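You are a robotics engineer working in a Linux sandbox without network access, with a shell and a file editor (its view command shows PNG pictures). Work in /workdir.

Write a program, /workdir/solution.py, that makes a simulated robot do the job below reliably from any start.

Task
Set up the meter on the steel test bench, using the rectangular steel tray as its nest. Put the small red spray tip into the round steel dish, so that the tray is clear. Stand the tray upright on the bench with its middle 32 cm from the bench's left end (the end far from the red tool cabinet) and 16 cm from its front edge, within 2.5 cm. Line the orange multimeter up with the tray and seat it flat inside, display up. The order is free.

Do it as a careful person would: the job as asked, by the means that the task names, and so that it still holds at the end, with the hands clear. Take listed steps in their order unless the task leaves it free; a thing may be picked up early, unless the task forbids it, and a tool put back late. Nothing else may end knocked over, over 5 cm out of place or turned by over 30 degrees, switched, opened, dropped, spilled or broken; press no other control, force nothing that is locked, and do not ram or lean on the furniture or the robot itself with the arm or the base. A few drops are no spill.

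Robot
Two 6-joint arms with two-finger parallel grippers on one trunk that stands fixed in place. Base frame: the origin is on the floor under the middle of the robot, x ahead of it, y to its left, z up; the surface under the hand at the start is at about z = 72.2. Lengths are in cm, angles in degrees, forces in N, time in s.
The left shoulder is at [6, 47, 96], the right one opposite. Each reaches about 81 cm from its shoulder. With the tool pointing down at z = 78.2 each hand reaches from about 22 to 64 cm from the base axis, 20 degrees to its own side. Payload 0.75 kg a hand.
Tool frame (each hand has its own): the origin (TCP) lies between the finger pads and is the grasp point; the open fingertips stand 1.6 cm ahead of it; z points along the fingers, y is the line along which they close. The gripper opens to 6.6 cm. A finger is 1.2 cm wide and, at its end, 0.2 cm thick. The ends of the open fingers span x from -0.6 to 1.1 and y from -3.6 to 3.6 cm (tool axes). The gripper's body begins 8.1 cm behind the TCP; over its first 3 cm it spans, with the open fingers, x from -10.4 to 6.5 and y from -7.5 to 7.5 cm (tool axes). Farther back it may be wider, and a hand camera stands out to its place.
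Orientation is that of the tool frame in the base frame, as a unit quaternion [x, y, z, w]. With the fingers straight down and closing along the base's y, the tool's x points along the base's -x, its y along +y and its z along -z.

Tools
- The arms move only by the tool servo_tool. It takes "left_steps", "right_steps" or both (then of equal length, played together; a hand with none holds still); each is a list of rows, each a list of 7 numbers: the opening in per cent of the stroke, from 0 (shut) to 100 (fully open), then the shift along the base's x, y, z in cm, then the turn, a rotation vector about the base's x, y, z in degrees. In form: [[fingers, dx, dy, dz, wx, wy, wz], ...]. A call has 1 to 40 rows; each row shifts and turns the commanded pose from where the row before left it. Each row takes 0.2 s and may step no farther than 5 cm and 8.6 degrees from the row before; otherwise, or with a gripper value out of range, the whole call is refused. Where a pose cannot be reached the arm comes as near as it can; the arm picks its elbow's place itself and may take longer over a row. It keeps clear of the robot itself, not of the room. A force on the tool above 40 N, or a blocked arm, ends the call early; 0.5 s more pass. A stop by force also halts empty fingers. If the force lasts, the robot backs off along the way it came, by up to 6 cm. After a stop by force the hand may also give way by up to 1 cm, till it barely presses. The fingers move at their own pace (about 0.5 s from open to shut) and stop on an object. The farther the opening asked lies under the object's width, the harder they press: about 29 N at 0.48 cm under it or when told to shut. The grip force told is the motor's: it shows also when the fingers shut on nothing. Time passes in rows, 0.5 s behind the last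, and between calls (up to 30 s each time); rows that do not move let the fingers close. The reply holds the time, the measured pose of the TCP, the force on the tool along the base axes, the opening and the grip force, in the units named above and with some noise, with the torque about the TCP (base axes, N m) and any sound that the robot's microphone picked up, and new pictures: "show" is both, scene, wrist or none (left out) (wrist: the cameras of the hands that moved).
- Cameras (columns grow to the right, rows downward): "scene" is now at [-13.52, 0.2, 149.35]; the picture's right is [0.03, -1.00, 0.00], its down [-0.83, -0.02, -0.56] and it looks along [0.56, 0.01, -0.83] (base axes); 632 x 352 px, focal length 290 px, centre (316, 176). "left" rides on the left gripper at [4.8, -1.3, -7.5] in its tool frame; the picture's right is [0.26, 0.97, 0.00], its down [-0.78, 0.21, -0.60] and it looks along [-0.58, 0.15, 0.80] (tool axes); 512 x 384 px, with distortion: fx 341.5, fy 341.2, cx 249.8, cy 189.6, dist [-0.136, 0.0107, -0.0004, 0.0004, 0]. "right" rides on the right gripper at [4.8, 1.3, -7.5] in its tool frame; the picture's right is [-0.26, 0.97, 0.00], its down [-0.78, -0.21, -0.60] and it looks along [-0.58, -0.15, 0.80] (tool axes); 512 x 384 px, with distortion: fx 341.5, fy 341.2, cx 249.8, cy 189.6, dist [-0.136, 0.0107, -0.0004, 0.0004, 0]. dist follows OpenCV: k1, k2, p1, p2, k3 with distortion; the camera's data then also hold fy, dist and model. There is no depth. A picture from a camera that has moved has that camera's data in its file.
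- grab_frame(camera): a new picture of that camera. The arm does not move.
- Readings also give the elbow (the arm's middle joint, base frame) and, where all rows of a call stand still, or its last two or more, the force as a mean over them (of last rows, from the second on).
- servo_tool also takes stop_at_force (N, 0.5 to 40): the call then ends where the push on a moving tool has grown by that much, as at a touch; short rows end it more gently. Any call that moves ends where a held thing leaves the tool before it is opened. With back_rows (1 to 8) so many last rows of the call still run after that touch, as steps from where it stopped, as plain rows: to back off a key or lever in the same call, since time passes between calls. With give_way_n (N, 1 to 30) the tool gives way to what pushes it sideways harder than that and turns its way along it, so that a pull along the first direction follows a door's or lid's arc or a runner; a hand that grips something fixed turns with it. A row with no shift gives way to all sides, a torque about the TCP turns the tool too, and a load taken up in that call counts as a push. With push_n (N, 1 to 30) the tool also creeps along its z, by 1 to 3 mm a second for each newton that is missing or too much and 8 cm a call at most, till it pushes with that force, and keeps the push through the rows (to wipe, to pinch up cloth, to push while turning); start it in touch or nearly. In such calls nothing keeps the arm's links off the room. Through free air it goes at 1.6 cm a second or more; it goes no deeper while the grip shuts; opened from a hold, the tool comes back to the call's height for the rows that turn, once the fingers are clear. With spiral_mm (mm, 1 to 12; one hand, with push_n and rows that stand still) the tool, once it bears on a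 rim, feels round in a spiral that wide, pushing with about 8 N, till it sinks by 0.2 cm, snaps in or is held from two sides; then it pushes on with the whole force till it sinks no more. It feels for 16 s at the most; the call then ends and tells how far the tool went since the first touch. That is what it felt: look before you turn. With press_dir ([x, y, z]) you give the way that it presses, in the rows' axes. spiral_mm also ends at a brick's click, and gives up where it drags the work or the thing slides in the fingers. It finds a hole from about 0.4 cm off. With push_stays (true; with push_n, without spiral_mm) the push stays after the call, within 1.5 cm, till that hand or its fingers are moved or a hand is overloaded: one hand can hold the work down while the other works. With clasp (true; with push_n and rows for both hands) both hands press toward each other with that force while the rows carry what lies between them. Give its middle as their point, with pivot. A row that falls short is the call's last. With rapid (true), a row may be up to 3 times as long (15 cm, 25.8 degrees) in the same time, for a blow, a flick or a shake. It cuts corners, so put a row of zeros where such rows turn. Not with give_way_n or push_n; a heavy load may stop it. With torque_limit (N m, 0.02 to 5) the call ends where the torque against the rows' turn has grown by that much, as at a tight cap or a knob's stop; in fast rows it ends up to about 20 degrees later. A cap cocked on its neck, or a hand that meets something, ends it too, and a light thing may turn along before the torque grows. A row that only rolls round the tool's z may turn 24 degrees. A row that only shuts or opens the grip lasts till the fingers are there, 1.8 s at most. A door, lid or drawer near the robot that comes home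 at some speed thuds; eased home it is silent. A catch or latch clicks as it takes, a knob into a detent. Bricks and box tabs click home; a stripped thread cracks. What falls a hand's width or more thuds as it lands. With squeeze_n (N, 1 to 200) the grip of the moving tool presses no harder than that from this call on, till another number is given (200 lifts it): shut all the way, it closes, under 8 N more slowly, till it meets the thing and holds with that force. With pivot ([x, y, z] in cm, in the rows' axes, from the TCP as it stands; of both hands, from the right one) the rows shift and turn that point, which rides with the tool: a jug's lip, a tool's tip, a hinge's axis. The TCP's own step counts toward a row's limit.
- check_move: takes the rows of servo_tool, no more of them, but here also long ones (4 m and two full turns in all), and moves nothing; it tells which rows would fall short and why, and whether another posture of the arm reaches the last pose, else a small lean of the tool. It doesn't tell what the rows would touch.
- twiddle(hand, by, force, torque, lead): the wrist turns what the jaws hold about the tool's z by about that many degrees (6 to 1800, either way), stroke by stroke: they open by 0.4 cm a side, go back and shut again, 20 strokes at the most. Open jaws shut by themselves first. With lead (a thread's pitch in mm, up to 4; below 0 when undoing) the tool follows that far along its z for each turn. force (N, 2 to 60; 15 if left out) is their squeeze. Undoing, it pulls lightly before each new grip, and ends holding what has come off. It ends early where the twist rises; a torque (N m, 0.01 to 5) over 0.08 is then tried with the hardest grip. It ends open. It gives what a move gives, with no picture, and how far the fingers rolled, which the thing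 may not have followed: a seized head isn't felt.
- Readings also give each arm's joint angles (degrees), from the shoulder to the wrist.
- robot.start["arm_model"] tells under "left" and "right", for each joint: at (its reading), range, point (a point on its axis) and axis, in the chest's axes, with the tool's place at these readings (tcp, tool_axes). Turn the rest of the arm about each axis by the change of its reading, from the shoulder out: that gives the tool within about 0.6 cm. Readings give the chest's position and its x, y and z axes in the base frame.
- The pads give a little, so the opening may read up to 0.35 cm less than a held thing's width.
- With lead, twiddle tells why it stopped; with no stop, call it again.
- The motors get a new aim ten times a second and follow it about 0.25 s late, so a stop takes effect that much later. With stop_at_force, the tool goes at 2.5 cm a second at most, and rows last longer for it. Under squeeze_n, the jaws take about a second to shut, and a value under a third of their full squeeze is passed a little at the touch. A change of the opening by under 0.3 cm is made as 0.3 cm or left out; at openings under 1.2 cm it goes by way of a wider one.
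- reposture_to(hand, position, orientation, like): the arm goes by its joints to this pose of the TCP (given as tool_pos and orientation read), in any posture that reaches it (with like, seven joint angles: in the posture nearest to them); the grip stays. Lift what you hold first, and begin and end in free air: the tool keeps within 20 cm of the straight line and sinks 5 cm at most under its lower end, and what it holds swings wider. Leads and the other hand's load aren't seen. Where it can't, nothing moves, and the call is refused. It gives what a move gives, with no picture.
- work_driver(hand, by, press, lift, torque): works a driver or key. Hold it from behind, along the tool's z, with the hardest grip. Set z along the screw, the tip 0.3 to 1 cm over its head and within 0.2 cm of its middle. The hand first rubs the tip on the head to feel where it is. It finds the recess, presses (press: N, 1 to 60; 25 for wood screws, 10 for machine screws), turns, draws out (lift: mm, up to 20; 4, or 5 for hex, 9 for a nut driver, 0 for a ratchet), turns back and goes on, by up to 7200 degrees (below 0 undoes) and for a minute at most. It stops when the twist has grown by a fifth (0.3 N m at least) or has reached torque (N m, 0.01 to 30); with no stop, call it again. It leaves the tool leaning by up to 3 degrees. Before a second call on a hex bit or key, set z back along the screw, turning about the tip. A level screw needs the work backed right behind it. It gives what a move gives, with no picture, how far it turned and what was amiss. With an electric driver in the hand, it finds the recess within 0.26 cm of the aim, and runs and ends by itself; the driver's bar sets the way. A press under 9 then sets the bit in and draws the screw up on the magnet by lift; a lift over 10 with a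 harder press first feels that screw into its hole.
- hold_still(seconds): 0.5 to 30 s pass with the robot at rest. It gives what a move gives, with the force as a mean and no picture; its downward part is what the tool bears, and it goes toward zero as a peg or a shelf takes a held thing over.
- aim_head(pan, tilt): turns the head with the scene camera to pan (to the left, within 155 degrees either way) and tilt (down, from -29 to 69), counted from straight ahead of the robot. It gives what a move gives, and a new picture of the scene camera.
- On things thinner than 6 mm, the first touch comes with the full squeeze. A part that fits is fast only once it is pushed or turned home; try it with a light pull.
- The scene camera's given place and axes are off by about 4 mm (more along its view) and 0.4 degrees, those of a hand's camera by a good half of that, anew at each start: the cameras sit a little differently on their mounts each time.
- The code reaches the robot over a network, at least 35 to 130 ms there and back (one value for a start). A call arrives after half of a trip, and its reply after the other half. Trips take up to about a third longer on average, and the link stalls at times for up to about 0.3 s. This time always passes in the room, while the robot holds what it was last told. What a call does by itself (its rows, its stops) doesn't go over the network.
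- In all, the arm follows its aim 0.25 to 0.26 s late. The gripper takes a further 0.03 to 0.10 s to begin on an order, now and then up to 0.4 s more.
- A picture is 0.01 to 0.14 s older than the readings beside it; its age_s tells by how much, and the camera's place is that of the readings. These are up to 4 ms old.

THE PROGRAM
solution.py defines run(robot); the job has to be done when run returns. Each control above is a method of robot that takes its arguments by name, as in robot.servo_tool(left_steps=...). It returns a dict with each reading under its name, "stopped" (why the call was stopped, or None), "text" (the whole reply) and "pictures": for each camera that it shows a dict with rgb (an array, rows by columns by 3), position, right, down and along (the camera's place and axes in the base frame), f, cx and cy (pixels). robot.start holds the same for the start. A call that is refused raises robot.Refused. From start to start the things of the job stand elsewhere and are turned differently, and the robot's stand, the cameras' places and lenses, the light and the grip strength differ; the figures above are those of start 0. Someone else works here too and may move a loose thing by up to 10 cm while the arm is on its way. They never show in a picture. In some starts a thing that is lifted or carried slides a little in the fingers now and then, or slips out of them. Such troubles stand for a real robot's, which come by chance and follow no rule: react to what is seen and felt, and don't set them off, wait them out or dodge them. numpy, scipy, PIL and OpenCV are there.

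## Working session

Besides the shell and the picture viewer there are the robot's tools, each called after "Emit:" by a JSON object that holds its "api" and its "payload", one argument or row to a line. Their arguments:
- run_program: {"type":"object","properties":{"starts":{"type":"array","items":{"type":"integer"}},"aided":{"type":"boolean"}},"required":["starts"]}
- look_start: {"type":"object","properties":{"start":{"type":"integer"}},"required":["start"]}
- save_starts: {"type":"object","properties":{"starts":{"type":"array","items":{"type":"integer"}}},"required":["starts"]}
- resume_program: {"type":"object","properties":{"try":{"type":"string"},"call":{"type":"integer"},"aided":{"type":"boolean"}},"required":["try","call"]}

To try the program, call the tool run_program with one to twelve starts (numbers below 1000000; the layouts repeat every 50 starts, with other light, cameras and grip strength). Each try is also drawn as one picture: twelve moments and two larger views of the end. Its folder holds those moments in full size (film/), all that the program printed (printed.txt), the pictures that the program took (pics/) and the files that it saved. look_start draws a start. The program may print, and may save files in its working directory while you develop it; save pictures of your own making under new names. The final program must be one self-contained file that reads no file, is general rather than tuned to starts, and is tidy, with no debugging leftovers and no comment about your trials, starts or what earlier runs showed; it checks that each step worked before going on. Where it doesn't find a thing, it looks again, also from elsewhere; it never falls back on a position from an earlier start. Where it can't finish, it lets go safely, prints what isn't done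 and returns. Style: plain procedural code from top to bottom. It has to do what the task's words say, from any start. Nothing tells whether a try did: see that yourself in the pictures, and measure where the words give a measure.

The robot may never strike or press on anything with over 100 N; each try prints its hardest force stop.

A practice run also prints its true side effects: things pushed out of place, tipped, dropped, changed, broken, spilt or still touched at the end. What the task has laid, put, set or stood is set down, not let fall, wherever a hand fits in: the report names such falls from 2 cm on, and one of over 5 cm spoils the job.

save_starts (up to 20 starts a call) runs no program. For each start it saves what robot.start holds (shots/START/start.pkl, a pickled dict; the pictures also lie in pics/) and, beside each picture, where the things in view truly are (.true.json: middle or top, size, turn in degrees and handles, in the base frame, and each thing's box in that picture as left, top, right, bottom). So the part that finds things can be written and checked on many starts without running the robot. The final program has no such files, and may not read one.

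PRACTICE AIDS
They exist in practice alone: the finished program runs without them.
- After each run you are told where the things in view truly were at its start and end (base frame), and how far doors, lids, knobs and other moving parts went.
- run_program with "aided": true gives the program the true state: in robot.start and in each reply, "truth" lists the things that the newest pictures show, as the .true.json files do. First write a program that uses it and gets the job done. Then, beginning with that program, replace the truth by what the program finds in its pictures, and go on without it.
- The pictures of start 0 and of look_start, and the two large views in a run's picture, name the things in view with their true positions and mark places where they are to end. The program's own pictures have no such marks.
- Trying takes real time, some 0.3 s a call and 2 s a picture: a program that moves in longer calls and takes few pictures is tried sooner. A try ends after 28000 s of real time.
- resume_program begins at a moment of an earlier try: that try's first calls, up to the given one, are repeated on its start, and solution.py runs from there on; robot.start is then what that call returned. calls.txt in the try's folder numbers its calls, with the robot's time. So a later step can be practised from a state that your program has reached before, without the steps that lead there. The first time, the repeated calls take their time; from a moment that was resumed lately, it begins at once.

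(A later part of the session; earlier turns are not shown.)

```bash
mkdir -p /workdir/src && cd /workdir && cat > src/a_see.py <<'EOF'
"""Sets up the multimeter in the steel tray.

The tray is carried to its place by one wall and the red tip is put into the dish. The meter is wider than a
gripper opens, so both hands clasp it between their lower fingertips, turn it if need be, and seat it.
Before each step the head camera surveys the bench; the hand cameras then refine what it found.
Poses of things are [x, y, z of the underside, heading of the short axis, tilt about x, tilt about y].
"""
import cv2
import numpy as np
from numpy.linalg import norm
from scipy.spatial.transform import Rotation as Rot
import copy, pickle, time  # DEV
LOG = []  # DEV
np.set_printoptions(precision=2, suppress=True, linewidth=220)  # DEV

BENCH_Z = 72.2
FROM_LEFT, FROM_FRONT = 32.0, 16.0
METER = np.array([4.9, 8.0, 5.6])        # half width, half length, height
PLATE = np.array([3.8, 6.83, 4.65])      # the meter's dark face: half width, half length, height
DISPLAY = np.array([3.05, 2.5, 5.97])    # half width, from, to
TRAY = np.array([6.48, 8.98, 3.5])       # half width, half length, height
DISH = np.array([7.4, 4.2])              # radius, height
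FLOOR = 0.4                              # of the tray and of the dish
PLATFORM = np.array([18.7, 78.0, 84.0])  # the robot's own platform: front, underside, top
GRID = np.stack(np.meshgrid(np.arange(0, 95, 0.5), np.arange(-80, 70, 0.5), indexing="ij"), -1)
UP = np.array([0.0, 0.0, 1.0])
FLAT = np.array([1, 1, 1e-3, 1, 1e-3, 1e-3])


# ---------------------------------------------------------------- geometry

def unit(v):
    return v / (norm(v, axis=-1, keepdims=True) + 1e-12)


def heading(degrees):
    return np.array([np.cos(np.radians(degrees)), np.sin(np.radians(degrees)), 0.0])


def wrap(degrees, period=360):
    return (degrees + period / 2) % period - period / 2


def spin(vector):
    return cv2.Rodrigues(np.array(vector, float))[0]


def spin_of(matrix):
    return Rot.from_matrix(matrix).as_rotvec()


def axes_of(degrees):
    return np.array([heading(degrees)[:2], heading(degrees + 90)[:2]])


def at_height(xy, height):
    return np.concatenate([xy, np.full(xy.shape[:-1] + (1,), BENCH_Z + height)], -1)


def flat_pose(xy, turn=0.0):
    return np.array([xy[0], xy[1], BENCH_Z, turn, 0, 0], float)


def place(points, pose, pivot=None):
    """Model points at one pose or many; the tilt turns about pivot."""
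    many = pose.reshape(-1, 6)
    zero = np.zeros(len(many))
    turn = Rot.from_rotvec(np.c_[zero, zero, many[:, 3]], degrees=True).as_matrix()
    tilt = Rot.from_rotvec(np.c_[many[:, 4:6], zero], degrees=True).as_matrix()
    about = many[:, None, :3] if pivot is None else pivot
    out = (points @ turn.transpose(0, 2, 1) + many[:, None, :3] - about) @ tilt.transpose(0, 2, 1) + about
    return out.reshape(pose.shape[:-1] + points.shape)


def outline(half_x, y0, y1, z, spacing, radius=0.01):
    """Points along a rectangle with rounded corners, and their outward normals."""
    corners = np.array([[-half_x, y0, z], [half_x, y0, z], [half_x, y1, z], [-half_x, y1, z]])
    points = np.vstack([np.linspace(a, b, max(2, int(norm(b - a) / spacing)) + 2)[1:-1]
                        for a, b in zip(corners, np.roll(corners, -1, 0))])
    core = np.clip(points, corners[0] + [radius, radius, 0], corners[2] - [radius, radius, 0])
    normals = unit(points - core)
    return core + radius * normals, normals


def beyond(xy, pose, size):
    """How far points lie outside a thing's footprint; below zero inside it."""
    over = np.abs((xy[..., :2] - pose[:2]) @ axes_of(pose[3]).T) - size[:2] + 1.5
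    return norm(np.maximum(over, 0), axis=-1) + np.minimum(over.max(-1), 0) - 1.5


def disc(radius):
    return cv2.getStructuringElement(cv2.MORPH_ELLIPSE, (int(4 * radius) + 1,) * 2)


# ---------------------------------------------------------------- pictures

def project(pic, points):
    q = (points - pic["position"]) @ np.array([pic["right"], pic["down"], pic["along"]]).T
    depth = np.maximum(q[..., 2], 0.5)
    x, y = q[..., 0] / depth, q[..., 1] / depth
    if "dist" in pic:
        k1, k2, p1, p2 = pic["dist"][:4]
        r = np.minimum(x * x + y * y, 2.0)
        s = 1 + k1 * r + k2 * r * r
        x, y = x * s + 2 * p1 * x * y + p2 * (r + 2 * x * x), y * s + p1 * (r + 2 * y * y) + 2 * p2 * x * y
    return np.stack([pic["cx"] + pic["f"] * x, pic["cy"] + pic.get("fy", pic["f"]) * y], -1)


def sample(image, pixels):
    """Bilinear values of an image at any array of pixels."""
    flat = pixels.reshape(-1, 2).astype(np.float32)
    n = len(flat)
    flat = np.vstack([flat, np.zeros((-n % 512, 2), np.float32)]).reshape(-1, 512, 2)
    out = cv2.remap(image, flat, None, cv2.INTER_LINEAR, borderMode=cv2.BORDER_CONSTANT, borderValue=0)
    return out.reshape((-1,) + image.shape[2:])[:n].reshape(pixels.shape[:-1] + image.shape[2:])


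def read(pic, layers, points):
    """The values of each layer where a picture shows these points."""
    return np.moveaxis(sample(np.dstack(layers).astype(np.float32), project(pic, points)), -1, 0)


def blur(image, sigma):
    return cv2.GaussianBlur(image.astype(np.float32), (0, 0), sigma)


def lightness(pic, sigma):
    return blur(np.log(pic["rgb"].mean(2) + 8.0), sigma)


def orangeness(pic):
    r, g, b = blur(pic["rgb"], 0.6).transpose(2, 0, 1)
    hue = (g - b) / np.maximum(r - b, 1)
    vivid = np.clip(((r - b) / (r + g + b + 25) - 0.17) / 0.12, 0, 1)
    return vivid * np.clip((hue - 0.2) / 0.15, 0, 1) * np.clip((0.95 - hue) / 0.15, 0, 1)


def redness(pic):
    r, g, b = blur(pic["rgb"], 0.6).transpose(2, 0, 1)
    hue = (g - b) / np.maximum(r - b, 1)
    return np.clip(((r - g) / (r + g + 20) - 0.14) / 0.12, 0, 1) * np.clip((0.4 - hue) / 0.15, 0, 1)


def against_bench(pic):
    """How much lighter and how much bluer than the bench each pixel of a scene picture is."""
    logs = blur(np.log(pic["rgb"] + 8.0), 0.7)
    middle = read(pic, [logs, pic["free"]], at_height(GRID[66:120, 110:210], 0))
    logs -= np.median(middle[:3, middle[3] > 0.99], axis=1)
    return logs.mean(2), logs[..., 2] - logs[..., 0]


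def without(pic, pose, size, margin=0.3):
    """A picture in which a thing no longer counts as free view."""
    ring = outline(size[0] + margin, -size[1] - margin, size[1] + margin, 0, 1.0, 1.5)[0]
    points = place(np.vstack([ring, ring + UP * min(size[2], PLATE[2])]), pose)
    points = points[(points - pic["position"]) @ pic["along"] > 1]
    free = pic["free"].copy()
    if len(points) > 2:
        cv2.fillConvexPoly(free, cv2.convexHull(project(pic, points).astype(np.int32)), 0)
    return dict(pic, free=free)


# ---------------------------------------------------------------- fitting models

def search(score, guess, spread, rounds=9, count=900):
    """Cross-entropy search for the pose with the best score."""
    rng = np.random.default_rng(0)
    poses = guess + rng.normal(size=(3 * count, 6)) * spread
    for k in range(rounds):
        value = score(poses) - 0.006 * (((poses - guess) / spread) ** 2).sum(1)
        best = poses[np.argsort(-value)[:40]]
        step = (best[rng.integers(0, 40, count)] - best[rng.integers(0, 40, count)]) * 0.5
        step += rng.normal(size=(count, 6)) * spread * 0.1 * 0.7 ** k
        poses = np.vstack([best, best[rng.integers(0, 20, count)] + step])
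    return best[0], score(best[:1])[0]


def scan(score, places, turns):
    """The best pose near the best of many places, and its score."""
    poses = np.vstack([np.c_[at_height(places, 0), np.tile([turn, 0, 0], (len(places), 1))] for turn in turns])
    values = np.concatenate([score(part) for part in np.array_split(poses, len(poses) // 4000 + 1)])
    found = []
    for _ in range(6):
        best = poses[values.argmax()]
        values[norm(poses[:, :2] - best[:2], axis=1) < 3] = -9
        found.append(search(score, best, FLAT * [1.5, 1.5, 1, 8, 1, 1], 6, 200))
    return max(found, key=lambda pair: pair[1])


def fit_edges(pic, points, normals, respond, pose, guess, spread, pivot, reaches):
    """Draws a model's edges onto the picture's. Gives the pose, its covariance, the share of the edges
    in view, and the share of these that were found."""
    tangents = np.cross(UP, normals)
    for reach in reaches:
        at = project(pic, place(points, pose, pivot))
        across = unit(project(pic, place(points + 0.02 * tangents, pose, pivot)) - at)[:, ::-1] * [1, -1]
        across *= np.sign(((project(pic, place(points + 0.02 * normals, pose, pivot)) - at) * across).sum(1))[:, None]
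        offsets = np.arange(-reach - 1, reach + 1.01, 0.25)
        pixels = at[:, None] + offsets[:, None] * across[:, None]
        strength = respond(pixels)
        free = sample(pic["free"], pixels).min(1) > 0.99
        peak = (strength * np.exp(-0.5 * (offsets / (1.2 * reach)) ** 2)).argmax(1)
        top = strength[np.arange(len(peak)), peak]
        near = np.clip(strength - 0.6 * top[:, None], 0, None) * (np.abs(offsets - offsets[peak, None]) < 1.6)
        target = at + ((near * offsets).sum(1) / (near.sum(1) + 1e-9))[:, None] * across
        found = free & (top > 1)
        for _ in range(4):
            trial = project(pic, place(points, pose + np.vstack([np.zeros(6), 0.01 * np.eye(6)]), pivot))
            miss = ((trial - target) * across).sum(-1)
            slope = (miss[1:] - miss[0]).T / 0.01
            weight = found * np.minimum(top / 3, 1) / (1 + (miss[0] / max(0.3 * reach, 0.5)) ** 2) ** 2
            firmness = slope.T @ (slope * weight[:, None])
            pull = slope.T @ (weight * miss[0]) + (pose - guess) / spread ** 2
            pose = pose - np.linalg.solve(firmness + np.diag(1 / spread ** 2), pull)
    return {"pose": pose, "doubt": np.linalg.inv(firmness / 4 + np.diag(0.1 / spread ** 2)), "view": free.mean(),
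            "found": (found & (np.abs(miss[0]) < 1.2)).sum() / max(free.sum(), 1)}


def fit_meter(pic, guess, spread, pivot=None):
    """Fits the meter near a guess: first by its colours, then by the edges of its face and display."""
    scale = pic["f"] / norm(guess[:3] - pic["position"])
    orange = blur(orangeness(pic), max(0.5, 0.25 * scale))
    light = blur(np.log(pic["rgb"][..., 1] + 10.0), max(0.5, 0.25 * scale))
    toward = unit(pic["position"] - guess[:3]) @ spin(UP * np.radians(guess[3]))
    ring, out = outline(METER[0] - 0.3, 0.3 - METER[1], METER[1] - 0.3, 3.4, 1.6)
    ring = ring[out @ toward > -0.35]
    face = np.array([[x, y, PLATE[2]] for x in (-3.1, -1, 1, 3.1) for y in (-6.1, -3.5, -1, 1.7)])
    glass = np.array([[x, y, PLATE[2]] for x in (-2.4, -0.8, 0.8, 2.4) for y in (3.1, 4.2, 5.3)])
    around, out = outline(METER[0] + 1, -METER[1] - 1, METER[1] + 1, 2.2, 2.5)
    around[:, 2] -= 2 * np.clip(out @ toward, 0, 1)
    probes, parts = np.vstack([ring, face, glass, around]), np.cumsum([len(ring), len(face), len(glass)])
    layers = np.dstack([orange * pic["free"], light * pic["free"], pic["free"]])

    def score(poses):
        r, f, g, a = (part.sum(1).T for part in np.split(sample(layers, project(pic, place(probes, poses, pivot))), parts, 1))
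        contrast = np.clip(g[1] / (g[2] + 0.01) - f[1] / (f[2] + 0.01), -1, 1.3) * np.minimum(g[2] / 6, 1) * np.minimum(f[2] / 6, 1)
        return r[0] / (0.7 * r[2] + 0.3 * len(ring)) + 0.5 * contrast - f[0] / len(face) - g[0] / len(glass) - a[0] / len(around)

    pose, _ = search(score, guess, spread)
    toward = unit(pic["position"] - pose[:3]) @ spin(UP * np.radians(pose[3]))
    plate, plate_out = outline(PLATE[0], -PLATE[1], PLATE[1], PLATE[2], 0.5)
    plate[plate_out @ toward > 0, 2] -= 0.2
    glass, glass_out = outline(*DISPLAY, PLATE[2] + 0.02, 0.4)
    red, green = blur(pic["rgb"][..., 0], 0.6), blur(pic["rgb"][..., 1], 0.6)

    def respond(pixels):
        return np.gradient(np.vstack([sample(red, pixels[:len(plate)]), -sample(green, pixels[len(plate):])]), axis=1)

    reach = max(2.0, 0.6 * scale)
    return fit_edges(pic, np.vstack([plate, glass]), np.vstack([plate_out, glass_out]), respond,
                     pose, guess, spread, pivot, np.maximum([reach, reach / 2, reach / 4, 0], 1.5))


def fit_tray(pic, guess, spread, pivot=None):
    """Fits the tray near a guess in a hand's picture, by the thin bright line of its rim."""
    scale = pic["f"] / norm(guess[:3] - pic["position"])
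    light = lightness(pic, 1.0)
    rim, out = outline(TRAY[0], -TRAY[1], TRAY[1], TRAY[2] - 0.03, 0.4, 1.5)
    edges = np.clip(np.hypot(*np.gradient(light)) / 0.03, 0, 1) + np.clip((light - lightness(pic, 3.0)) / 0.06, 0, 1)
    free = cv2.erode(pic["free"], np.ones((7, 7)))
    layers = np.dstack([blur(edges, 0.12 * scale) * free, free])

    def score(poses):
        value, seen = sample(layers, project(pic, place(rim[::2], poses, pivot))).mean(1).T
        return value / (0.7 * seen + 0.3)

    def respond(pixels):
        profile = cv2.blur(sample(light, pixels), (1, 3))
        padded = np.pad(profile, ((0, 0), (10, 10)), "edge")
        before, after = padded[:, :-20], padded[:, 20:]
        return np.maximum(profile - (before + after) / 2, 0) / 0.03 + np.abs(after - before) / 0.2

    pose, _ = search(score, guess, spread, 7, 500)
    return fit_edges(pic, rim, out, respond, pose, guess, spread, pivot, [max(4, 0.3 * scale), 3.5, 3])


# ---------------------------------------------------------------- finding things

def find_bench(pic):
    """The bench's turn and how far out its back edge and its left end lie, or None. Beyond them it is paler."""
    light, blue = against_bench(pic)

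    def steps(turn, along, across, axis):
        grid = np.stack(np.meshgrid(along, across, indexing="ij"), -1) @ axes_of(turn)
        pale, free = np.moveaxis(read(pic, [light + 2 * blue, pic["free"]], at_height(grid, 0)), axis + 1, 1)
        inside = np.clip((0.6 - np.abs(pale[:-7])) / 0.3, 0, 1) * free[:-7] * free[7:]
        return (np.clip(pale[7:] - pale[5:-2], -0.5, 0.5) * inside).mean(1)

    along, across, turns = np.arange(50, 105, 0.25), np.arange(-10, 70, 0.25), np.arange(-10, 10.1, 0.25)
    backs = np.array([steps(turn, along, across[:160], 0) for turn in turns])
    k, edge = np.unravel_index(backs.argmax(), backs.shape)
    lefts = steps(turns[k], along[edge + 6] - np.arange(2, 26, 0.5), across, 1)
    if min(backs.max(), lefts.max()) < 0.06:
        return None
    return {"turn": turns[k], "back": along[edge + 6], "left": across[lefts.argmax() + 6]}


def find_front(pic, bench):
    """How far out the bench's front edge lies, or None, from a hand that looks back at the lighter floor below it."""
    along, across = np.arange(5, 45, 0.1), bench["left"] - np.arange(1.5, 30, 0.25)
    points = at_height(np.stack(np.meshgrid(along, across, indexing="ij"), -1) @ axes_of(bench["turn"]), 0)
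    light, free = read(pic, [lightness(pic, 1.0), cv2.erode(pic["free"], np.ones((5, 5)))], points)
    eye = pic["position"]
    passing = eye[2] + (BENCH_Z - eye[2]) * (eye[0] - PLATFORM[0]) / np.maximum(eye[0] - points[..., 0], 0.1)
    free = free * (passing < PLATFORM[1] - 0.7)
    seen = free[:-8] * free[8:]
    steps = (np.clip((light[:-8] - light[8:]) / 0.25, 0, 1) * seen).sum(1) / np.maximum(seen.sum(1), 30)
    print("   front", along[steps.argmax() + 4], np.sort(steps[::10])[-4:], steps.max())  # DEV
    top = np.flatnonzero((steps > 0.9 * steps.max()) & (np.abs(np.arange(len(steps)) - steps.argmax()) < 10))
    return along[top + 4].mean() if steps.max() > 0.3 else None


def on_bench(bench, xy, margin):
    along, across = np.moveaxis(xy[..., :2] @ axes_of(bench["turn"]).T, -1, 0)
    return (along > bench.get("front", 12) + margin) & (along < bench["back"] - margin) & (across < bench["left"] - margin)


def find_meter(pic, bench):
    """The meter's pose anywhere on the bench, or None."""
    orange, free = read(pic, [orangeness(pic), pic["free"]], at_height(GRID, 3))
    ring = cv2.circle(np.zeros((41, 41), np.float32), (20, 20), 13, 1, 10)
    middle = GRID.reshape(-1, 2)[(cv2.filter2D(orange * free, -1, ring) * on_bench(bench, GRID, 0)).argmax()]
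    for spread in (FLAT * [3, 3, 1, 300, 1, 1], np.array([3, 3, 1.5, 300, 10, 10])):
        fit = fit_meter(pic, flat_pose(middle), spread)
        print("   meter", fit["pose"], fit["view"], fit["found"])  # DEV
        if fit["view"] > 0.4 and fit["found"] > 0.8:
            return fit["pose"]
    return None


def find_tray(pic, bench):
    """The tray's pose in a scene picture, or None: its walls are darker than the bench and its plain floor."""
    dark = (lightness(pic, 2.5) - lightness(pic, 0.7)) / 0.12 * cv2.erode(pic["free"], np.ones((3, 3)))
    layers = np.clip(np.dstack([dark, np.abs(dark)]), -1, 1)
    rim, out = outline(TRAY[0] - 0.1, 0.1 - TRAY[1], TRAY[1] - 0.1, 2.7, 2.0)
    floor = np.array([[x, y, TRAY[2]] for x in (-3.5, 0, 3.5) for y in (-6, -3, 3, 6)])
    probes = np.vstack([rim, rim - 1.2 * UP, floor])

    def score(poses):
        values = sample(layers, project(pic, place(probes, poses)))
        toward = unit(pic["position"] - poses[:, :3])
        facing = np.abs((place(out, poses * [0, 0, 0, 1, 0, 0]) * toward[:, None]).sum(-1))
        weight = np.tile(np.minimum(facing + 0.1, 0.35), 2)
        return (values[:, :2 * len(rim), 0] * weight).sum(1) / weight.sum(1) - 0.7 * values[:, 2 * len(rim):, 1].mean(1)

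    places = np.stack(np.meshgrid(np.arange(22, 72, 0.8), np.arange(-25, 50, 0.8)), -1)
    pose, value = scan(score, places[on_bench(bench, places, 4)], np.arange(0, 180, 7.5))
    print("   tray", pose, value)  # DEV
    return pose if value > 0.22 else None


def find_dish(pic, bench):
    """The dish's pose in a scene picture, or None: its inside is brighter than all that lies round it."""
    layers = np.dstack([lightness(pic, 0.7), pic["free"]])
    ring = np.array([heading(a) for a in range(0, 360, 12)])
    probes = np.vstack([ring * (DISH[0] + d) for d in (-1.8, -0.5, 0.8, 2.6)]) + UP * DISH[1]

    def score(poses):
        light, free = sample(layers, project(pic, place(probes, poses))).reshape(-1, 4, len(ring), 2).T
        step = np.clip(light[:, :2] - light[:, 2:].max(1, keepdims=True), -0.1, 0.35).mean(1)
        return (step * free.min(1)).sum(0) / np.maximum(free.min(1).sum(0), 18) / 0.35

    places = GRID[44::2, 80::2]
    pose, value = scan(score, places[on_bench(bench, places, 5)], [0])
    print("   dish", pose[:2], value)  # DEV
    return pose if value > 0.28 else None


def find_tip(pic, bench):
    """Where the red disc of the tip lies, or None: a small round red patch with nothing red or black round it."""
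    light = lightness(pic, 0.7)
    black = light < np.median(light[pic["free"] > 0]) - 0.9
    red, black = read(pic, [redness(pic) * pic["free"], black * pic["free"]], at_height(GRID, FLOOR + 0.3))
    ring = np.float32(disc(3.5) - np.pad(disc(2), 3))
    value = cv2.filter2D(red, -1, np.float32(disc(1.5))) / 4 - cv2.filter2D(red + 0.4 * black, -1, ring) / 4
    value *= on_bench(bench, GRID, 0)
    middle = GRID.reshape(-1, 2)[value.argmax()]
    print("   tip", middle, value.max())  # DEV
    if value.max() < 1.0:
        return None
    fine = middle + np.stack(np.meshgrid(*[np.arange(-2.5, 2.51, 0.1)] * 2), -1)
    red = read(pic, [redness(pic), pic["free"]], at_height(fine, FLOOR + 0.55))[0]
    hull = cv2.moments(cv2.convexHull(fine[red > 0.5 * red.max()].astype(np.float32)))
    return np.array([hull["m10"], hull["m01"]]) / hull["m00"] if hull["m00"] > 0.5 else None


def clutter_heights(pic):
    """Heights over the grid of the dark and the coloured things, each taken to be about as tall as it is wide."""
    light, blue, free = read(pic, [*against_bench(pic), pic["free"]], at_height(GRID, 1))
    dark = np.uint8((blue > 0.16) & (light < 0.5) & (free > 0.9))
    heights = cv2.morphologyEx(dark | ((blue < -0.16) & (free > 0.9)), cv2.MORPH_OPEN, disc(0.5)) * np.float32(3.6)
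    heights[cv2.morphologyEx(dark, cv2.MORPH_OPEN, disc(3)) > 0] = 9
    heights[cv2.dilate(cv2.morphologyEx(dark, cv2.MORPH_OPEN, disc(5.5)), disc(3)) > 0] = 30
    return heights
EOF
cat > src/b_arm.py <<'EOF'


# ---------------------------------------------------------------- the arms

HANDS = ("left", "right")
JOINTS = [0, 1, 3, 4, 5, 6]
SAG = np.array([0.0, 0.027, 0.009, 0.035, 0.023, 0.0])          # degrees for each cm of lever
FRICTION = np.array([0.14, 0.43, 0.26, 0.03, 0.15, 0.13])       # degrees, without load
STIFFNESS = np.array([230.0, 240.0, 510.0, 90.0, 200.0, 50.0])  # N cm for each degree
# What an arm's readings may be off by: its joints, its camera's place and axes, and a shift against the head camera.
OFFSETS = np.r_[1.0, 0.7, 0.7, 2.2, 2.2, 2.5, [0.2] * 3, [0.35] * 3, [0.7] * 3]
SLOTS = {"left": slice(0, 15), "right": slice(15, 30), "meter": slice(30, 33), "tray": slice(33, 36)}
OPENING = 6.6


def aim(toward, lean, roll=0.0):
    """Tool axes with the fingers leaning from straight down toward a heading."""
    n, lean = heading(toward), np.radians(lean)
    z = n * np.sin(lean) - UP * np.cos(lean)
    x = -n * np.cos(lean) - UP * np.sin(lean)
    return np.c_[x, np.cross(z, x), z] @ spin(UP * np.radians(roll))


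def new_job(robot):
    """All that is known: the arms, the things, and one Kalman filter over their errors."""
    start = robot.start
    job = {"robot": robot, "doubt": np.diag(np.r_[OFFSETS, OFFSETS, np.ones(6)] ** 2)}
    job.update(dict.fromkeys(("bench", "goal", "meter", "tray", "dish", "tip")))
    chest, axes = np.array(start["chest position"]), np.array(start["chest axes"])
    for hand in HANDS:
        model = start["arm_model"][hand]
        job[hand] = {"at": np.radians(model["at"])[JOINTS], "range": np.radians(model["range"])[JOINTS],
                     "points": chest + np.array(model["point"])[JOINTS] @ axes,
                     "axes": unit(np.array(model["axis"])[JOINTS] @ axes),
                     "tcp": chest + np.array(model["tcp"]) @ axes,
                     "tool": Rot.from_matrix((np.array(model["tool_axes"]) @ axes).T).as_matrix(),
                     "error": np.zeros(15), "touch": np.zeros(3), "grip": 100.0}
    take(job, start)
    for hand in HANDS:
        relax(job[hand])
    return job


def forward(arm, q):
    """Tool place, tool axes, Jacobian and joint places at these joint angles."""
    turn, shift, axes, points = np.eye(3), np.zeros(3), [], []
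    for axis, point, angle in zip(arm["axes"], arm["points"], q - arm["at"]):
        axes.append(turn @ axis)
        points.append(turn @ point + shift)
        step = spin(axes[-1] * angle)
        turn, shift = step @ turn, step @ (shift - points[-1]) + points[-1]
    p, axes, points = turn @ arm["tcp"] + shift, np.array(axes), np.array(points)
    return p, turn @ arm["tool"], np.vstack([np.cross(axes, p - points).T, axes.T]), points


def inverse(arm, p, tool, q):
    """Joint angles near q for a pose."""
    scale = np.r_[1, 1, 1, 20, 20, 20]
    for _ in range(40):
        at, axes, jac, _ = forward(arm, q)
        miss = np.r_[p - at, spin_of(tool @ axes.T)] * scale
        if norm(miss) < 0.005:
            break
        jac = jac * scale[:, None]
        step = np.linalg.solve(jac.T @ jac + 0.5 * np.eye(6), jac.T @ miss)
        q = np.clip(q + step * min(1, 0.3 / np.abs(step).max()), *arm["range"].T)
    return q


def error_map(arm, q):
    """How an arm's offsets shift and turn its camera about the tool point (cm, degrees)."""
    _, tool, jac, _ = forward(arm, q)
    m = np.zeros((6, 15))
    m[:, :6] = jac * np.r_[[np.pi / 180] * 3, 1, 1, 1][:, None]
    m[:3, 6:9], m[3:, 9:12], m[:3, 12:] = tool, tool, np.eye(3)
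    return m


def tool_error(arm, q):
    e = error_map(arm, q) @ (arm["error"] * np.r_[[1] * 6, [0] * 6, [1] * 3])
    return e[:3], spin(np.radians(e[3:]))


def lead(arm, q):
    """The pose to command so that the soft joints come to rest at q and press with the arm's push."""
    p, tool, jac, points = forward(arm, q)
    sag = SAG * jac[2]
    load = np.cross(jac[3:].T, p + tool @ arm["touch"] - points) @ arm["push"] / STIFFNESS
    friction = FRICTION + 0.45 * np.abs(sag + 0.5 * load)
    return forward(arm, q + np.radians(sag + load + arm["slack"] * friction + arm["bias"]))[:2]


def relax(arm):
    """The arm's command is now the one that holds it where it is."""
    arm["slack"], arm["bias"], arm["push"] = np.zeros(6), np.zeros(6), np.zeros(3)
    arm["command"] = lead(arm, arm["q"])


def take(job, reply):
    """Notes a reply's readings, corrected by what is known of each arm's offsets."""
    fresh = reply is not job.get("reply")  # DEV
    job["reply"] = reply
    for hand in HANDS:
        arm = job[hand]
        arm["read"] = np.array(reply[hand + "_tool_pos"]), Rot.from_quat(reply[hand + "_orientation"]).as_matrix()
        arm["q"] = inverse(arm, *arm["read"], np.radians(reply[hand + "_joint angles"])[JOINTS])
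        shift, turn = tool_error(arm, arm["q"])
        arm["p"], arm["R"] = arm["read"][0] + shift, turn @ arm["read"][1]
        arm["width"] = reply[hand + "_gripper_width"]
    if fresh: LOG.append(dict(reply=reply, job=copy.deepcopy({k: v for k, v in job.items() if k not in ("robot", "reply", "clutter")})))  # DEV


def between(a, b, t):
    return a[0] + t * (b[0] - a[0]), spin(t * spin_of(b[1] @ a[1].T)) @ a[1]


def row_count(a, b, step, turn):
    return int(max(1, np.ceil(norm(b[0] - a[0]) / step), np.ceil(np.degrees(norm(spin_of(b[1] @ a[1].T))) / turn)))


def play(job, commands, show, rest, **options):
    """Sends a list of commanded poses for each hand. False if the robot stopped short."""
    rows = {hand: [] for hand in commands}
    for poses in zip(*commands.values()):
        n = max(row_count(job[hand]["command"], pose, 4.8, 8.4) for hand, pose in zip(commands, poses))
        for hand, pose in zip(commands, poses):
            p, tool = job[hand]["command"]
            row = np.r_[pose[0] - p, np.degrees(spin_of(pose[1] @ tool.T))] / n
            rows[hand] += [[job[hand]["grip"], *row.tolist()]] * n
            job[hand]["command"] = pose
    for hand in rows:
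        rows[hand] += [[job[hand]["grip"], 0, 0, 0, 0, 0, 0]] * rest
    total = max(map(len, rows.values()))
    for first in range(0, total, 40):
        steps = {hand + "_steps": part[first:first + 40] for hand, part in rows.items()}
        take(job, job["robot"].servo_tool(show=show if first + 40 >= total else "none", **steps, **options))
        if job["reply"]["stopped"]:
            print("Stopped:", job["reply"]["stopped"])
            for hand in commands:
                relax(job[hand])
            return False
    return True


def move(job, ways, step=3.5, show="none", rest=1, learn=0.6, **options):
    """Takes each hand through its list of poses, and learns from what it then misses the last one by."""
    legs = {hand: list(zip([(job[hand]["p"], job[hand]["R"])] + way, way)) for hand, way in ways.items()}
    counts = np.max([[row_count(a, b, step, min(6.5, 3 * step)) for a, b in way] for way in legs.values()], axis=0)
    commands, aims = {hand: [] for hand in ways}, {}
    for hand in ways:
        arm, q = job[hand], job[hand]["q"]
        for (a, b), n in zip(legs[hand], counts):
            for k in range(n):
                before, (p, tool) = q, between(a, b, (k + 1) / n)
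                for _ in range(2):
                    shift, turn = tool_error(arm, q)
                    q = inverse(arm, p - shift, turn.T @ tool, q)
                arm["slack"] = np.clip(arm["slack"] + np.degrees(q - before) / 0.1, -1, 1)
                commands[hand].append(lead(arm, q))
        aims[hand] = q
    if not play(job, commands, show, rest, **options):
        return False
    for hand in ways:
        miss = np.degrees(aims[hand] - job[hand]["q"]) * [0, 1, 1, 0, 1, 0]
        job[hand]["bias"] = np.clip(job[hand]["bias"] + learn * miss, -1.5, 1.5)
        job[hand]["miss"] = ways[hand][-1][0] - job[hand]["p"]  # DEV
    print("   #%d" % (len(LOG) - 1), *[(h[0], job[h]["miss"], np.degrees(job[h]["q"][3:]).round(), round(norm(job["reply"][h + "_force"]))) for h in ways])  # DEV
    return all(norm(way[-1][0] - job[hand]["p"]) < 2.5 for hand, way in ways.items())


def set_grip(job, hand, width):
    job[hand]["grip"] = 100 * width / OPENING
    return play(job, {hand: []}, "none", 4)


def travel(job, poses, show="none"):
    """Takes hands to these poses by a way that lies above everything on the bench."""
    def raised(p, tool):
        return np.r_[p[:2], max(p[2], BENCH_Z + 18)], tool

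    return move(job, {hand: [raised(job[hand]["p"], job[hand]["R"]), raised(*pose), pose] for hand, pose in poses.items()},
                step=4.2, show=show, rest=2, learn=0.3)


def hand_balls(width):
    """Balls [x, y, z, radius] in tool axes that cover a hand."""
    finger = [[0.2, 0.1, 1.2, 0.6], [0.3, 0.3, 0, 0.9], [0.5, 0.6, -1.7, 1.3], [0.7, 0.8, -3.8, 1.9], [0.5, 1.2, -6.5, 2.2]]
    body = [[0, y, -9.8, 2.4] for y in (-5.3, -2, 2, 5.3)]
    body += [[4.6, 0, -8.3, 1.9], [-4, 0, -13, 2.2], [-8, 0, -11.5, 3.0], [0, 0, -14, 3.5], [0, 0, -19, 3.5]]
    return np.array([[x, side * (width / 2 + y), z, r] for side in (-1, 1) for x, y, z, r in finger] + body)


def mask_balls(pic, points, radii):
    depth = (points - pic["position"]) @ pic["along"]
    for centre, radius, far in zip(np.round(project(pic, points)).astype(int), radii, depth):
        if far > 3:
            cv2.circle(pic["free"], centre.tolist(), int(radius * pic["f"] / far + 0.5), 0, -1)


def scene_picture(job):
    """The newest scene picture, with 1 in "free" where the robot does not hide the bench."""
    pic = job["reply"]["pictures"]["scene"]
    pic = dict(pic, free=np.ones(pic["rgb"].shape[:2], np.float32))
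    for arm in (job[hand] for hand in HANDS):
        balls, joints = hand_balls(arm["width"]), forward(arm, arm["q"])[3]
        mask_balls(pic, arm["p"] + balls[:, :3] @ arm["R"].T, balls[:, 3] + 0.4)
        mask_balls(pic, np.linspace(joints[[1, 2]], joints[[2, 4]], 10).reshape(-1, 3), [4.5] * 20)
    platform = np.array([[x, y, PLATFORM[2]] for x in (PLATFORM[0] + 0.8, -15) for y in (-60, 60)])
    cv2.fillConvexPoly(pic["free"], cv2.convexHull(project(pic, platform).astype(np.int32)), 0)
    return pic


def hand_picture(job, hand):
    """A hand's newest picture, its place corrected by the arm's offsets, with 0 in "free" where hands are."""
    arm, other, pic = job[hand], job[HANDS[hand == "left"]], job["reply"]["pictures"][hand]
    tcp, tool = arm["read"]
    free = np.ones(pic["rgb"].shape[:2], np.float32)
    finger = np.linspace([[-0.55, 0, 2.0], [1.0, 0, 1.9], [1.0, 0.4, 1.9], [-0.55, 0.4, 2.0]],
                         [[-2.3, 0, -5.5], [4.0, 0, -5.5], [4.0, 3.3, -5.5], [-2.3, 3.3, -5.5]], 9).reshape(-1, 3)
    for side in (-1, 1):
        points = tcp + (finger + [0, arm["width"] / 2 - 0.12, 0]) * [1, side, 1] @ tool.T
        cv2.fillConvexPoly(free, cv2.convexHull(project(pic, points).astype(np.int32)), 0)
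    e = error_map(arm, arm["q"]) @ arm["error"]
    turn = spin(np.radians(e[3:]))
    pic = dict(pic, free=free, position=tcp + e[:3] + turn @ (pic["position"] - tcp), pivot=tcp + e[:3],
               **{name: turn @ pic[name] for name in ("right", "down", "along")})
    balls = hand_balls(other["width"])
    mask_balls(pic, other["p"] + balls[:, :3] @ other["R"].T, balls[:, 3] + 0.3)
    return pic


def note(job, name, pose):
    """Takes a thing's pose from the head camera, unless that only confirms what is known more exactly."""
    known, slot = job[name], SLOTS[name]
    if known is not None and norm(pose[:2] - known[:2]) < 1.0 and abs(wrap(pose[3] - known[3], 180)) < 4:
        return
    job[name] = pose
    job["doubt"][slot], job["doubt"][:, slot] = 0, 0
    job["doubt"][slot, slot] = np.diag([0.1, 0.1, 0.6] if name == "meter" else [0.25, 0.15, 2.5])


def observe(job, hand, name):
    """Refines a thing's pose and an arm's offsets by that hand's picture. False if it does not show it there."""
    arm, known, pic = job[hand], job[name], hand_picture(job, hand)
    if name == "tray":
        pic = without(pic, job["meter"], METER)
    effect = np.zeros((6, 6))
    effect[:3, :3], effect[:3, 5] = np.eye(3), np.radians(np.cross(UP, known[:3] - pic["pivot"]))
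    effect[[3, 4, 5], [5, 3, 4]] = 1
    m = np.zeros((6, 36))
    m[:, SLOTS[hand]], m[[0, 1, 3], SLOTS[name]] = -effect @ error_map(arm, arm["q"]), np.eye(3)
    job["doubt"][SLOTS[hand], SLOTS[hand]] += np.diag((0.08 * OFFSETS) ** 2)
    expected = m @ job["doubt"] @ m.T + np.diag(np.square([0.08, 0.08, 0.08, 0.3, 0.25, 0.25]))
    spread = 1.2 * np.sqrt(np.diag(expected)) + [0.3, 0.3, 0.2, 1, 0.7, 0.7]
    fit = (fit_meter if name == "meter" else fit_tray)(pic, known, spread, pic["pivot"])
    miss, weight = fit["pose"] - known, np.linalg.inv(expected + fit["doubt"])
    print("   observe", hand, name, miss, "view %.2f found %.2f chi %.1f" % (fit["view"], fit["found"], miss @ weight @ miss), np.sqrt(np.diag(fit["doubt"])))  # DEV
    if fit["view"] < 0.2 or fit["found"] < 0.7 or miss @ weight @ miss > 45:
        return False
    gain = job["doubt"] @ m.T @ weight
    job["doubt"] = job["doubt"] - gain @ m @ job["doubt"]
    for key, slot in SLOTS.items():
        if key in HANDS:
            job[key]["error"] += (gain @ miss)[slot]
        elif job[key] is not None:
            job[key][[0, 1, 3]] += (gain @ miss)[slot]
    take(job, job["reply"])
    return True
EOF
```

```text
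(no output)
```

```bash
cd /workdir; ls -la . src dev runs | head -100; wc -l src/*
```

```text
.:
total 56
drwxr-xr-x  9 agent agent  4096 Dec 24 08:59 .
drwxr-xr-x 22 root  root   4096 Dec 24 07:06 ..
drwxr-xr-x  2 agent agent  4096 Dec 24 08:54 dev
drwxr-xr-x  2 agent agent  4096 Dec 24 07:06 pics
drwxr-xr-x 31 agent agent  4096 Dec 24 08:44 runs
drwxr-xr-x 32 agent agent  4096 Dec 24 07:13 shots
-rw-r--r--  1 agent agent 20160 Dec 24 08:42 solution.py
drwxr-xr-x  2 agent agent  4096 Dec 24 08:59 src
drwxr-xr-x  3 agent agent  4096 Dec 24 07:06 start0
drwxr-xr-x  2 agent agent  4096 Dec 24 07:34 viz

dev:
total 84372
drwxr-xr-x 2 agent agent     4096 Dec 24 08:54 .
drwxr-xr-x 9 agent agent     4096 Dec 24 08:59 ..
-rw-r--r-- 1 agent agent    11569 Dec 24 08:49 act.py
-rw-r--r-- 1 agent agent     9341 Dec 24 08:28 act_old.py
-rw-r--r-- 1 agent agent 86111446 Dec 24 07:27 ba.pkl
-rw-r--r-- 1 agent agent     4845 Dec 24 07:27 ba.py
-rw-r--r-- 1 agent agent     2666 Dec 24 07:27 ba2.py
-rw-r--r-- 1 agent agent    26862 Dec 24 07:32 cal.pkl
-rw-r--r-- 1 agent agent      970 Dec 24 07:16 camerr.py
-rw-r--r-- 1 agent agent      512 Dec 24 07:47 chk.py
-rw-r--r-- 1 agent agent     1029 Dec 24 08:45 data.py
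-rw-r--r-- 1 agent agent      113 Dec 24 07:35 devhead.py
-rw-r--r-- 1 agent agent     2119 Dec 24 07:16 ex1.py
-rw-r--r-- 1 agent agent     2880 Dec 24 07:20 ex2.py
-rw-r--r-- 1 agent agent     2142 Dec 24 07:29 ex3.py
-rw-r--r-- 1 agent agent     2470 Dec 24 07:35 ex4.py
-rw-r--r-- 1 agent agent     3694 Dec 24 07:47 ex5.py
-rw-r--r-- 1 agent agent     3385 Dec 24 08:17 ex6.py
-rw-r--r-- 1 agent agent     1217 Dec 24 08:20 ex7.py
-rw-r--r-- 1 agent agent     4228 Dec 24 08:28 ex8.py
-rw-r--r-- 1 agent agent     1375 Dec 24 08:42 ex9.py
-rw-r--r-- 1 agent agent     1407 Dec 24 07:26 fitj.py
-rw-r--r-- 1 agent agent     1364 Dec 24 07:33 fitj2.py
-rw-r--r-- 1 agent agent      652 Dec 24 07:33 fitj3.py
-rw-r--r-- 1 agent agent      946 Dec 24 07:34 fitk.py
-rw-r--r-- 1 agent agent     1426 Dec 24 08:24 id1.py
-rw-r--r-- 1 agent agent      276 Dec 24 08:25 id2.pkl
-rw-r--r-- 1 agent agent     1533 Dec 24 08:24 id2.py
-rw-r--r-- 1 agent agent     1903 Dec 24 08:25 id3.py
-rw-r--r-- 1 agent agent     1863 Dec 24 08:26 id4.py
-rw-r--r-- 1 agent agent      898 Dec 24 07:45 k2.py
-rw-r--r-- 1 agent agent     1223 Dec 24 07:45 k3.py
-rw-r--r-- 1 agent agent     1032 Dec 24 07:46 k4.py
-rw-r--r-- 1 agent agent      934 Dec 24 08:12 k5.py
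-rw-r--r-- 1 agent agent     1127 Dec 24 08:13 k6.py
-rw-r--r-- 1 agent agent     1598 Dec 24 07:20 kin.py
-rw-r--r-- 1 agent agent      708 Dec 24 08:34 lay.py
-rw-r--r-- 1 agent agent      510 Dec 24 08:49 lib.py
-rw-r--r-- 1 agent agent      596 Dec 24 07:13 list.py
-rw-r--r-- 1 agent agent      671 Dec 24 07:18 mont.py
-rw-r--r-- 1 agent agent     8597 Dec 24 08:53 see.py
-rw-r--r-- 1 agent agent     7424 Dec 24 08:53 see2.py
-rw-r--r-- 1 agent agent     2006 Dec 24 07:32 t1.py
-rw-r--r-- 1 agent agent      798 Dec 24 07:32 t2.py
-rw-r--r-- 1 agent agent      387 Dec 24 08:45 v1.py
-rw-r--r-- 1 agent agent      885 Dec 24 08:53 v10.py
-rw-r--r-- 1 agent agent      838 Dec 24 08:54 v11.py
-rw-r--r-- 1 agent agent      905 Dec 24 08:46 v2.py
-rw-r--r-- 1 agent agent     1362 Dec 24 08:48 v3.py
-rw-r--r-- 1 agent agent     1280 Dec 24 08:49 v4.py
-rw-r--r-- 1 agent agent      996 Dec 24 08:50 v5.py
-rw-r--r-- 1 agent agent      478 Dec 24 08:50 v6.py
-rw-r--r-- 1 agent agent      876 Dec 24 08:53 v7.py
-rw-r--r-- 1 agent agent      421 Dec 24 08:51 v8.py
-rw-r--r-- 1 agent agent      848 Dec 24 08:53 v9.py

runs:
total 124
drwxr-xr-x 31 agent agent 4096 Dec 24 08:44 .
drwxr-xr-x  9 agent agent 4096 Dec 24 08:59 ..
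drwxr-xr-x  3 agent agent 4096 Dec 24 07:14 003_start1
drwxr-xr-x  4 agent agent 4096 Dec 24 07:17 004_start1
drwxr-xr-x  4 agent agent 4096 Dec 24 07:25 005_start1
drwxr-xr-x  4 agent agent 4096 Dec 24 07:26 005_start16
drwxr-xr-x  4 agent agent 4096 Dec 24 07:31 006_start10
drwxr-xr-x  4 agent agent 4096 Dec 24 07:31 006_start24
drwxr-xr-x  4 agent agent 4096 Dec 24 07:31 006_start7
drwxr-xr-x  4 agent agent 4096 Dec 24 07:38 007_start25
drwxr-xr-x  4 agent agent 4096 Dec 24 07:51 008_start25
drwxr-xr-x  4 agent agent 4096 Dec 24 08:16 009_start25
drwxr-xr-x  4 agent agent 4096 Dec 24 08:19 010_start25
drwxr-xr-x  4 agent agent 4096 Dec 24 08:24 011_start12
drwxr-xr-x  4 agent agent 4096 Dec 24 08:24 011_start25
drwxr-xr-x  4 agent agent 4096 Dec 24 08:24 011_start3
drwxr-xr-x  4 agent agent 4096 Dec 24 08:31 012_start25
drwxr-xr-x  4 agent agent 4096 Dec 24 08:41 013_start0
drwxr-xr-x  4 agent agent 4096 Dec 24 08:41 013_start2
drwxr-xr-x  4 agent agent 4096 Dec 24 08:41 013_start3
drwxr-xr-x  4 agent agent 4096 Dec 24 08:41 013_start4
drwxr-xr-x  4 agent agent 4096 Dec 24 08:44 014_start1
drwxr-xr-x  4 agent agent 4096 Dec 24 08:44 014_start13
drwxr-xr-x  4 agent agent 4096 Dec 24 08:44 014_start17
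drwxr-xr-x  4 agent agent 4096 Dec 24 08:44 014_start19
drwxr-xr-x  4 agent agent 4096 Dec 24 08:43 014_start20
drwxr-xr-x  4 agent agent 4096 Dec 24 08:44 014_start22
  394 src/a_see.py
  268 src/b_arm.py
  662 total
```

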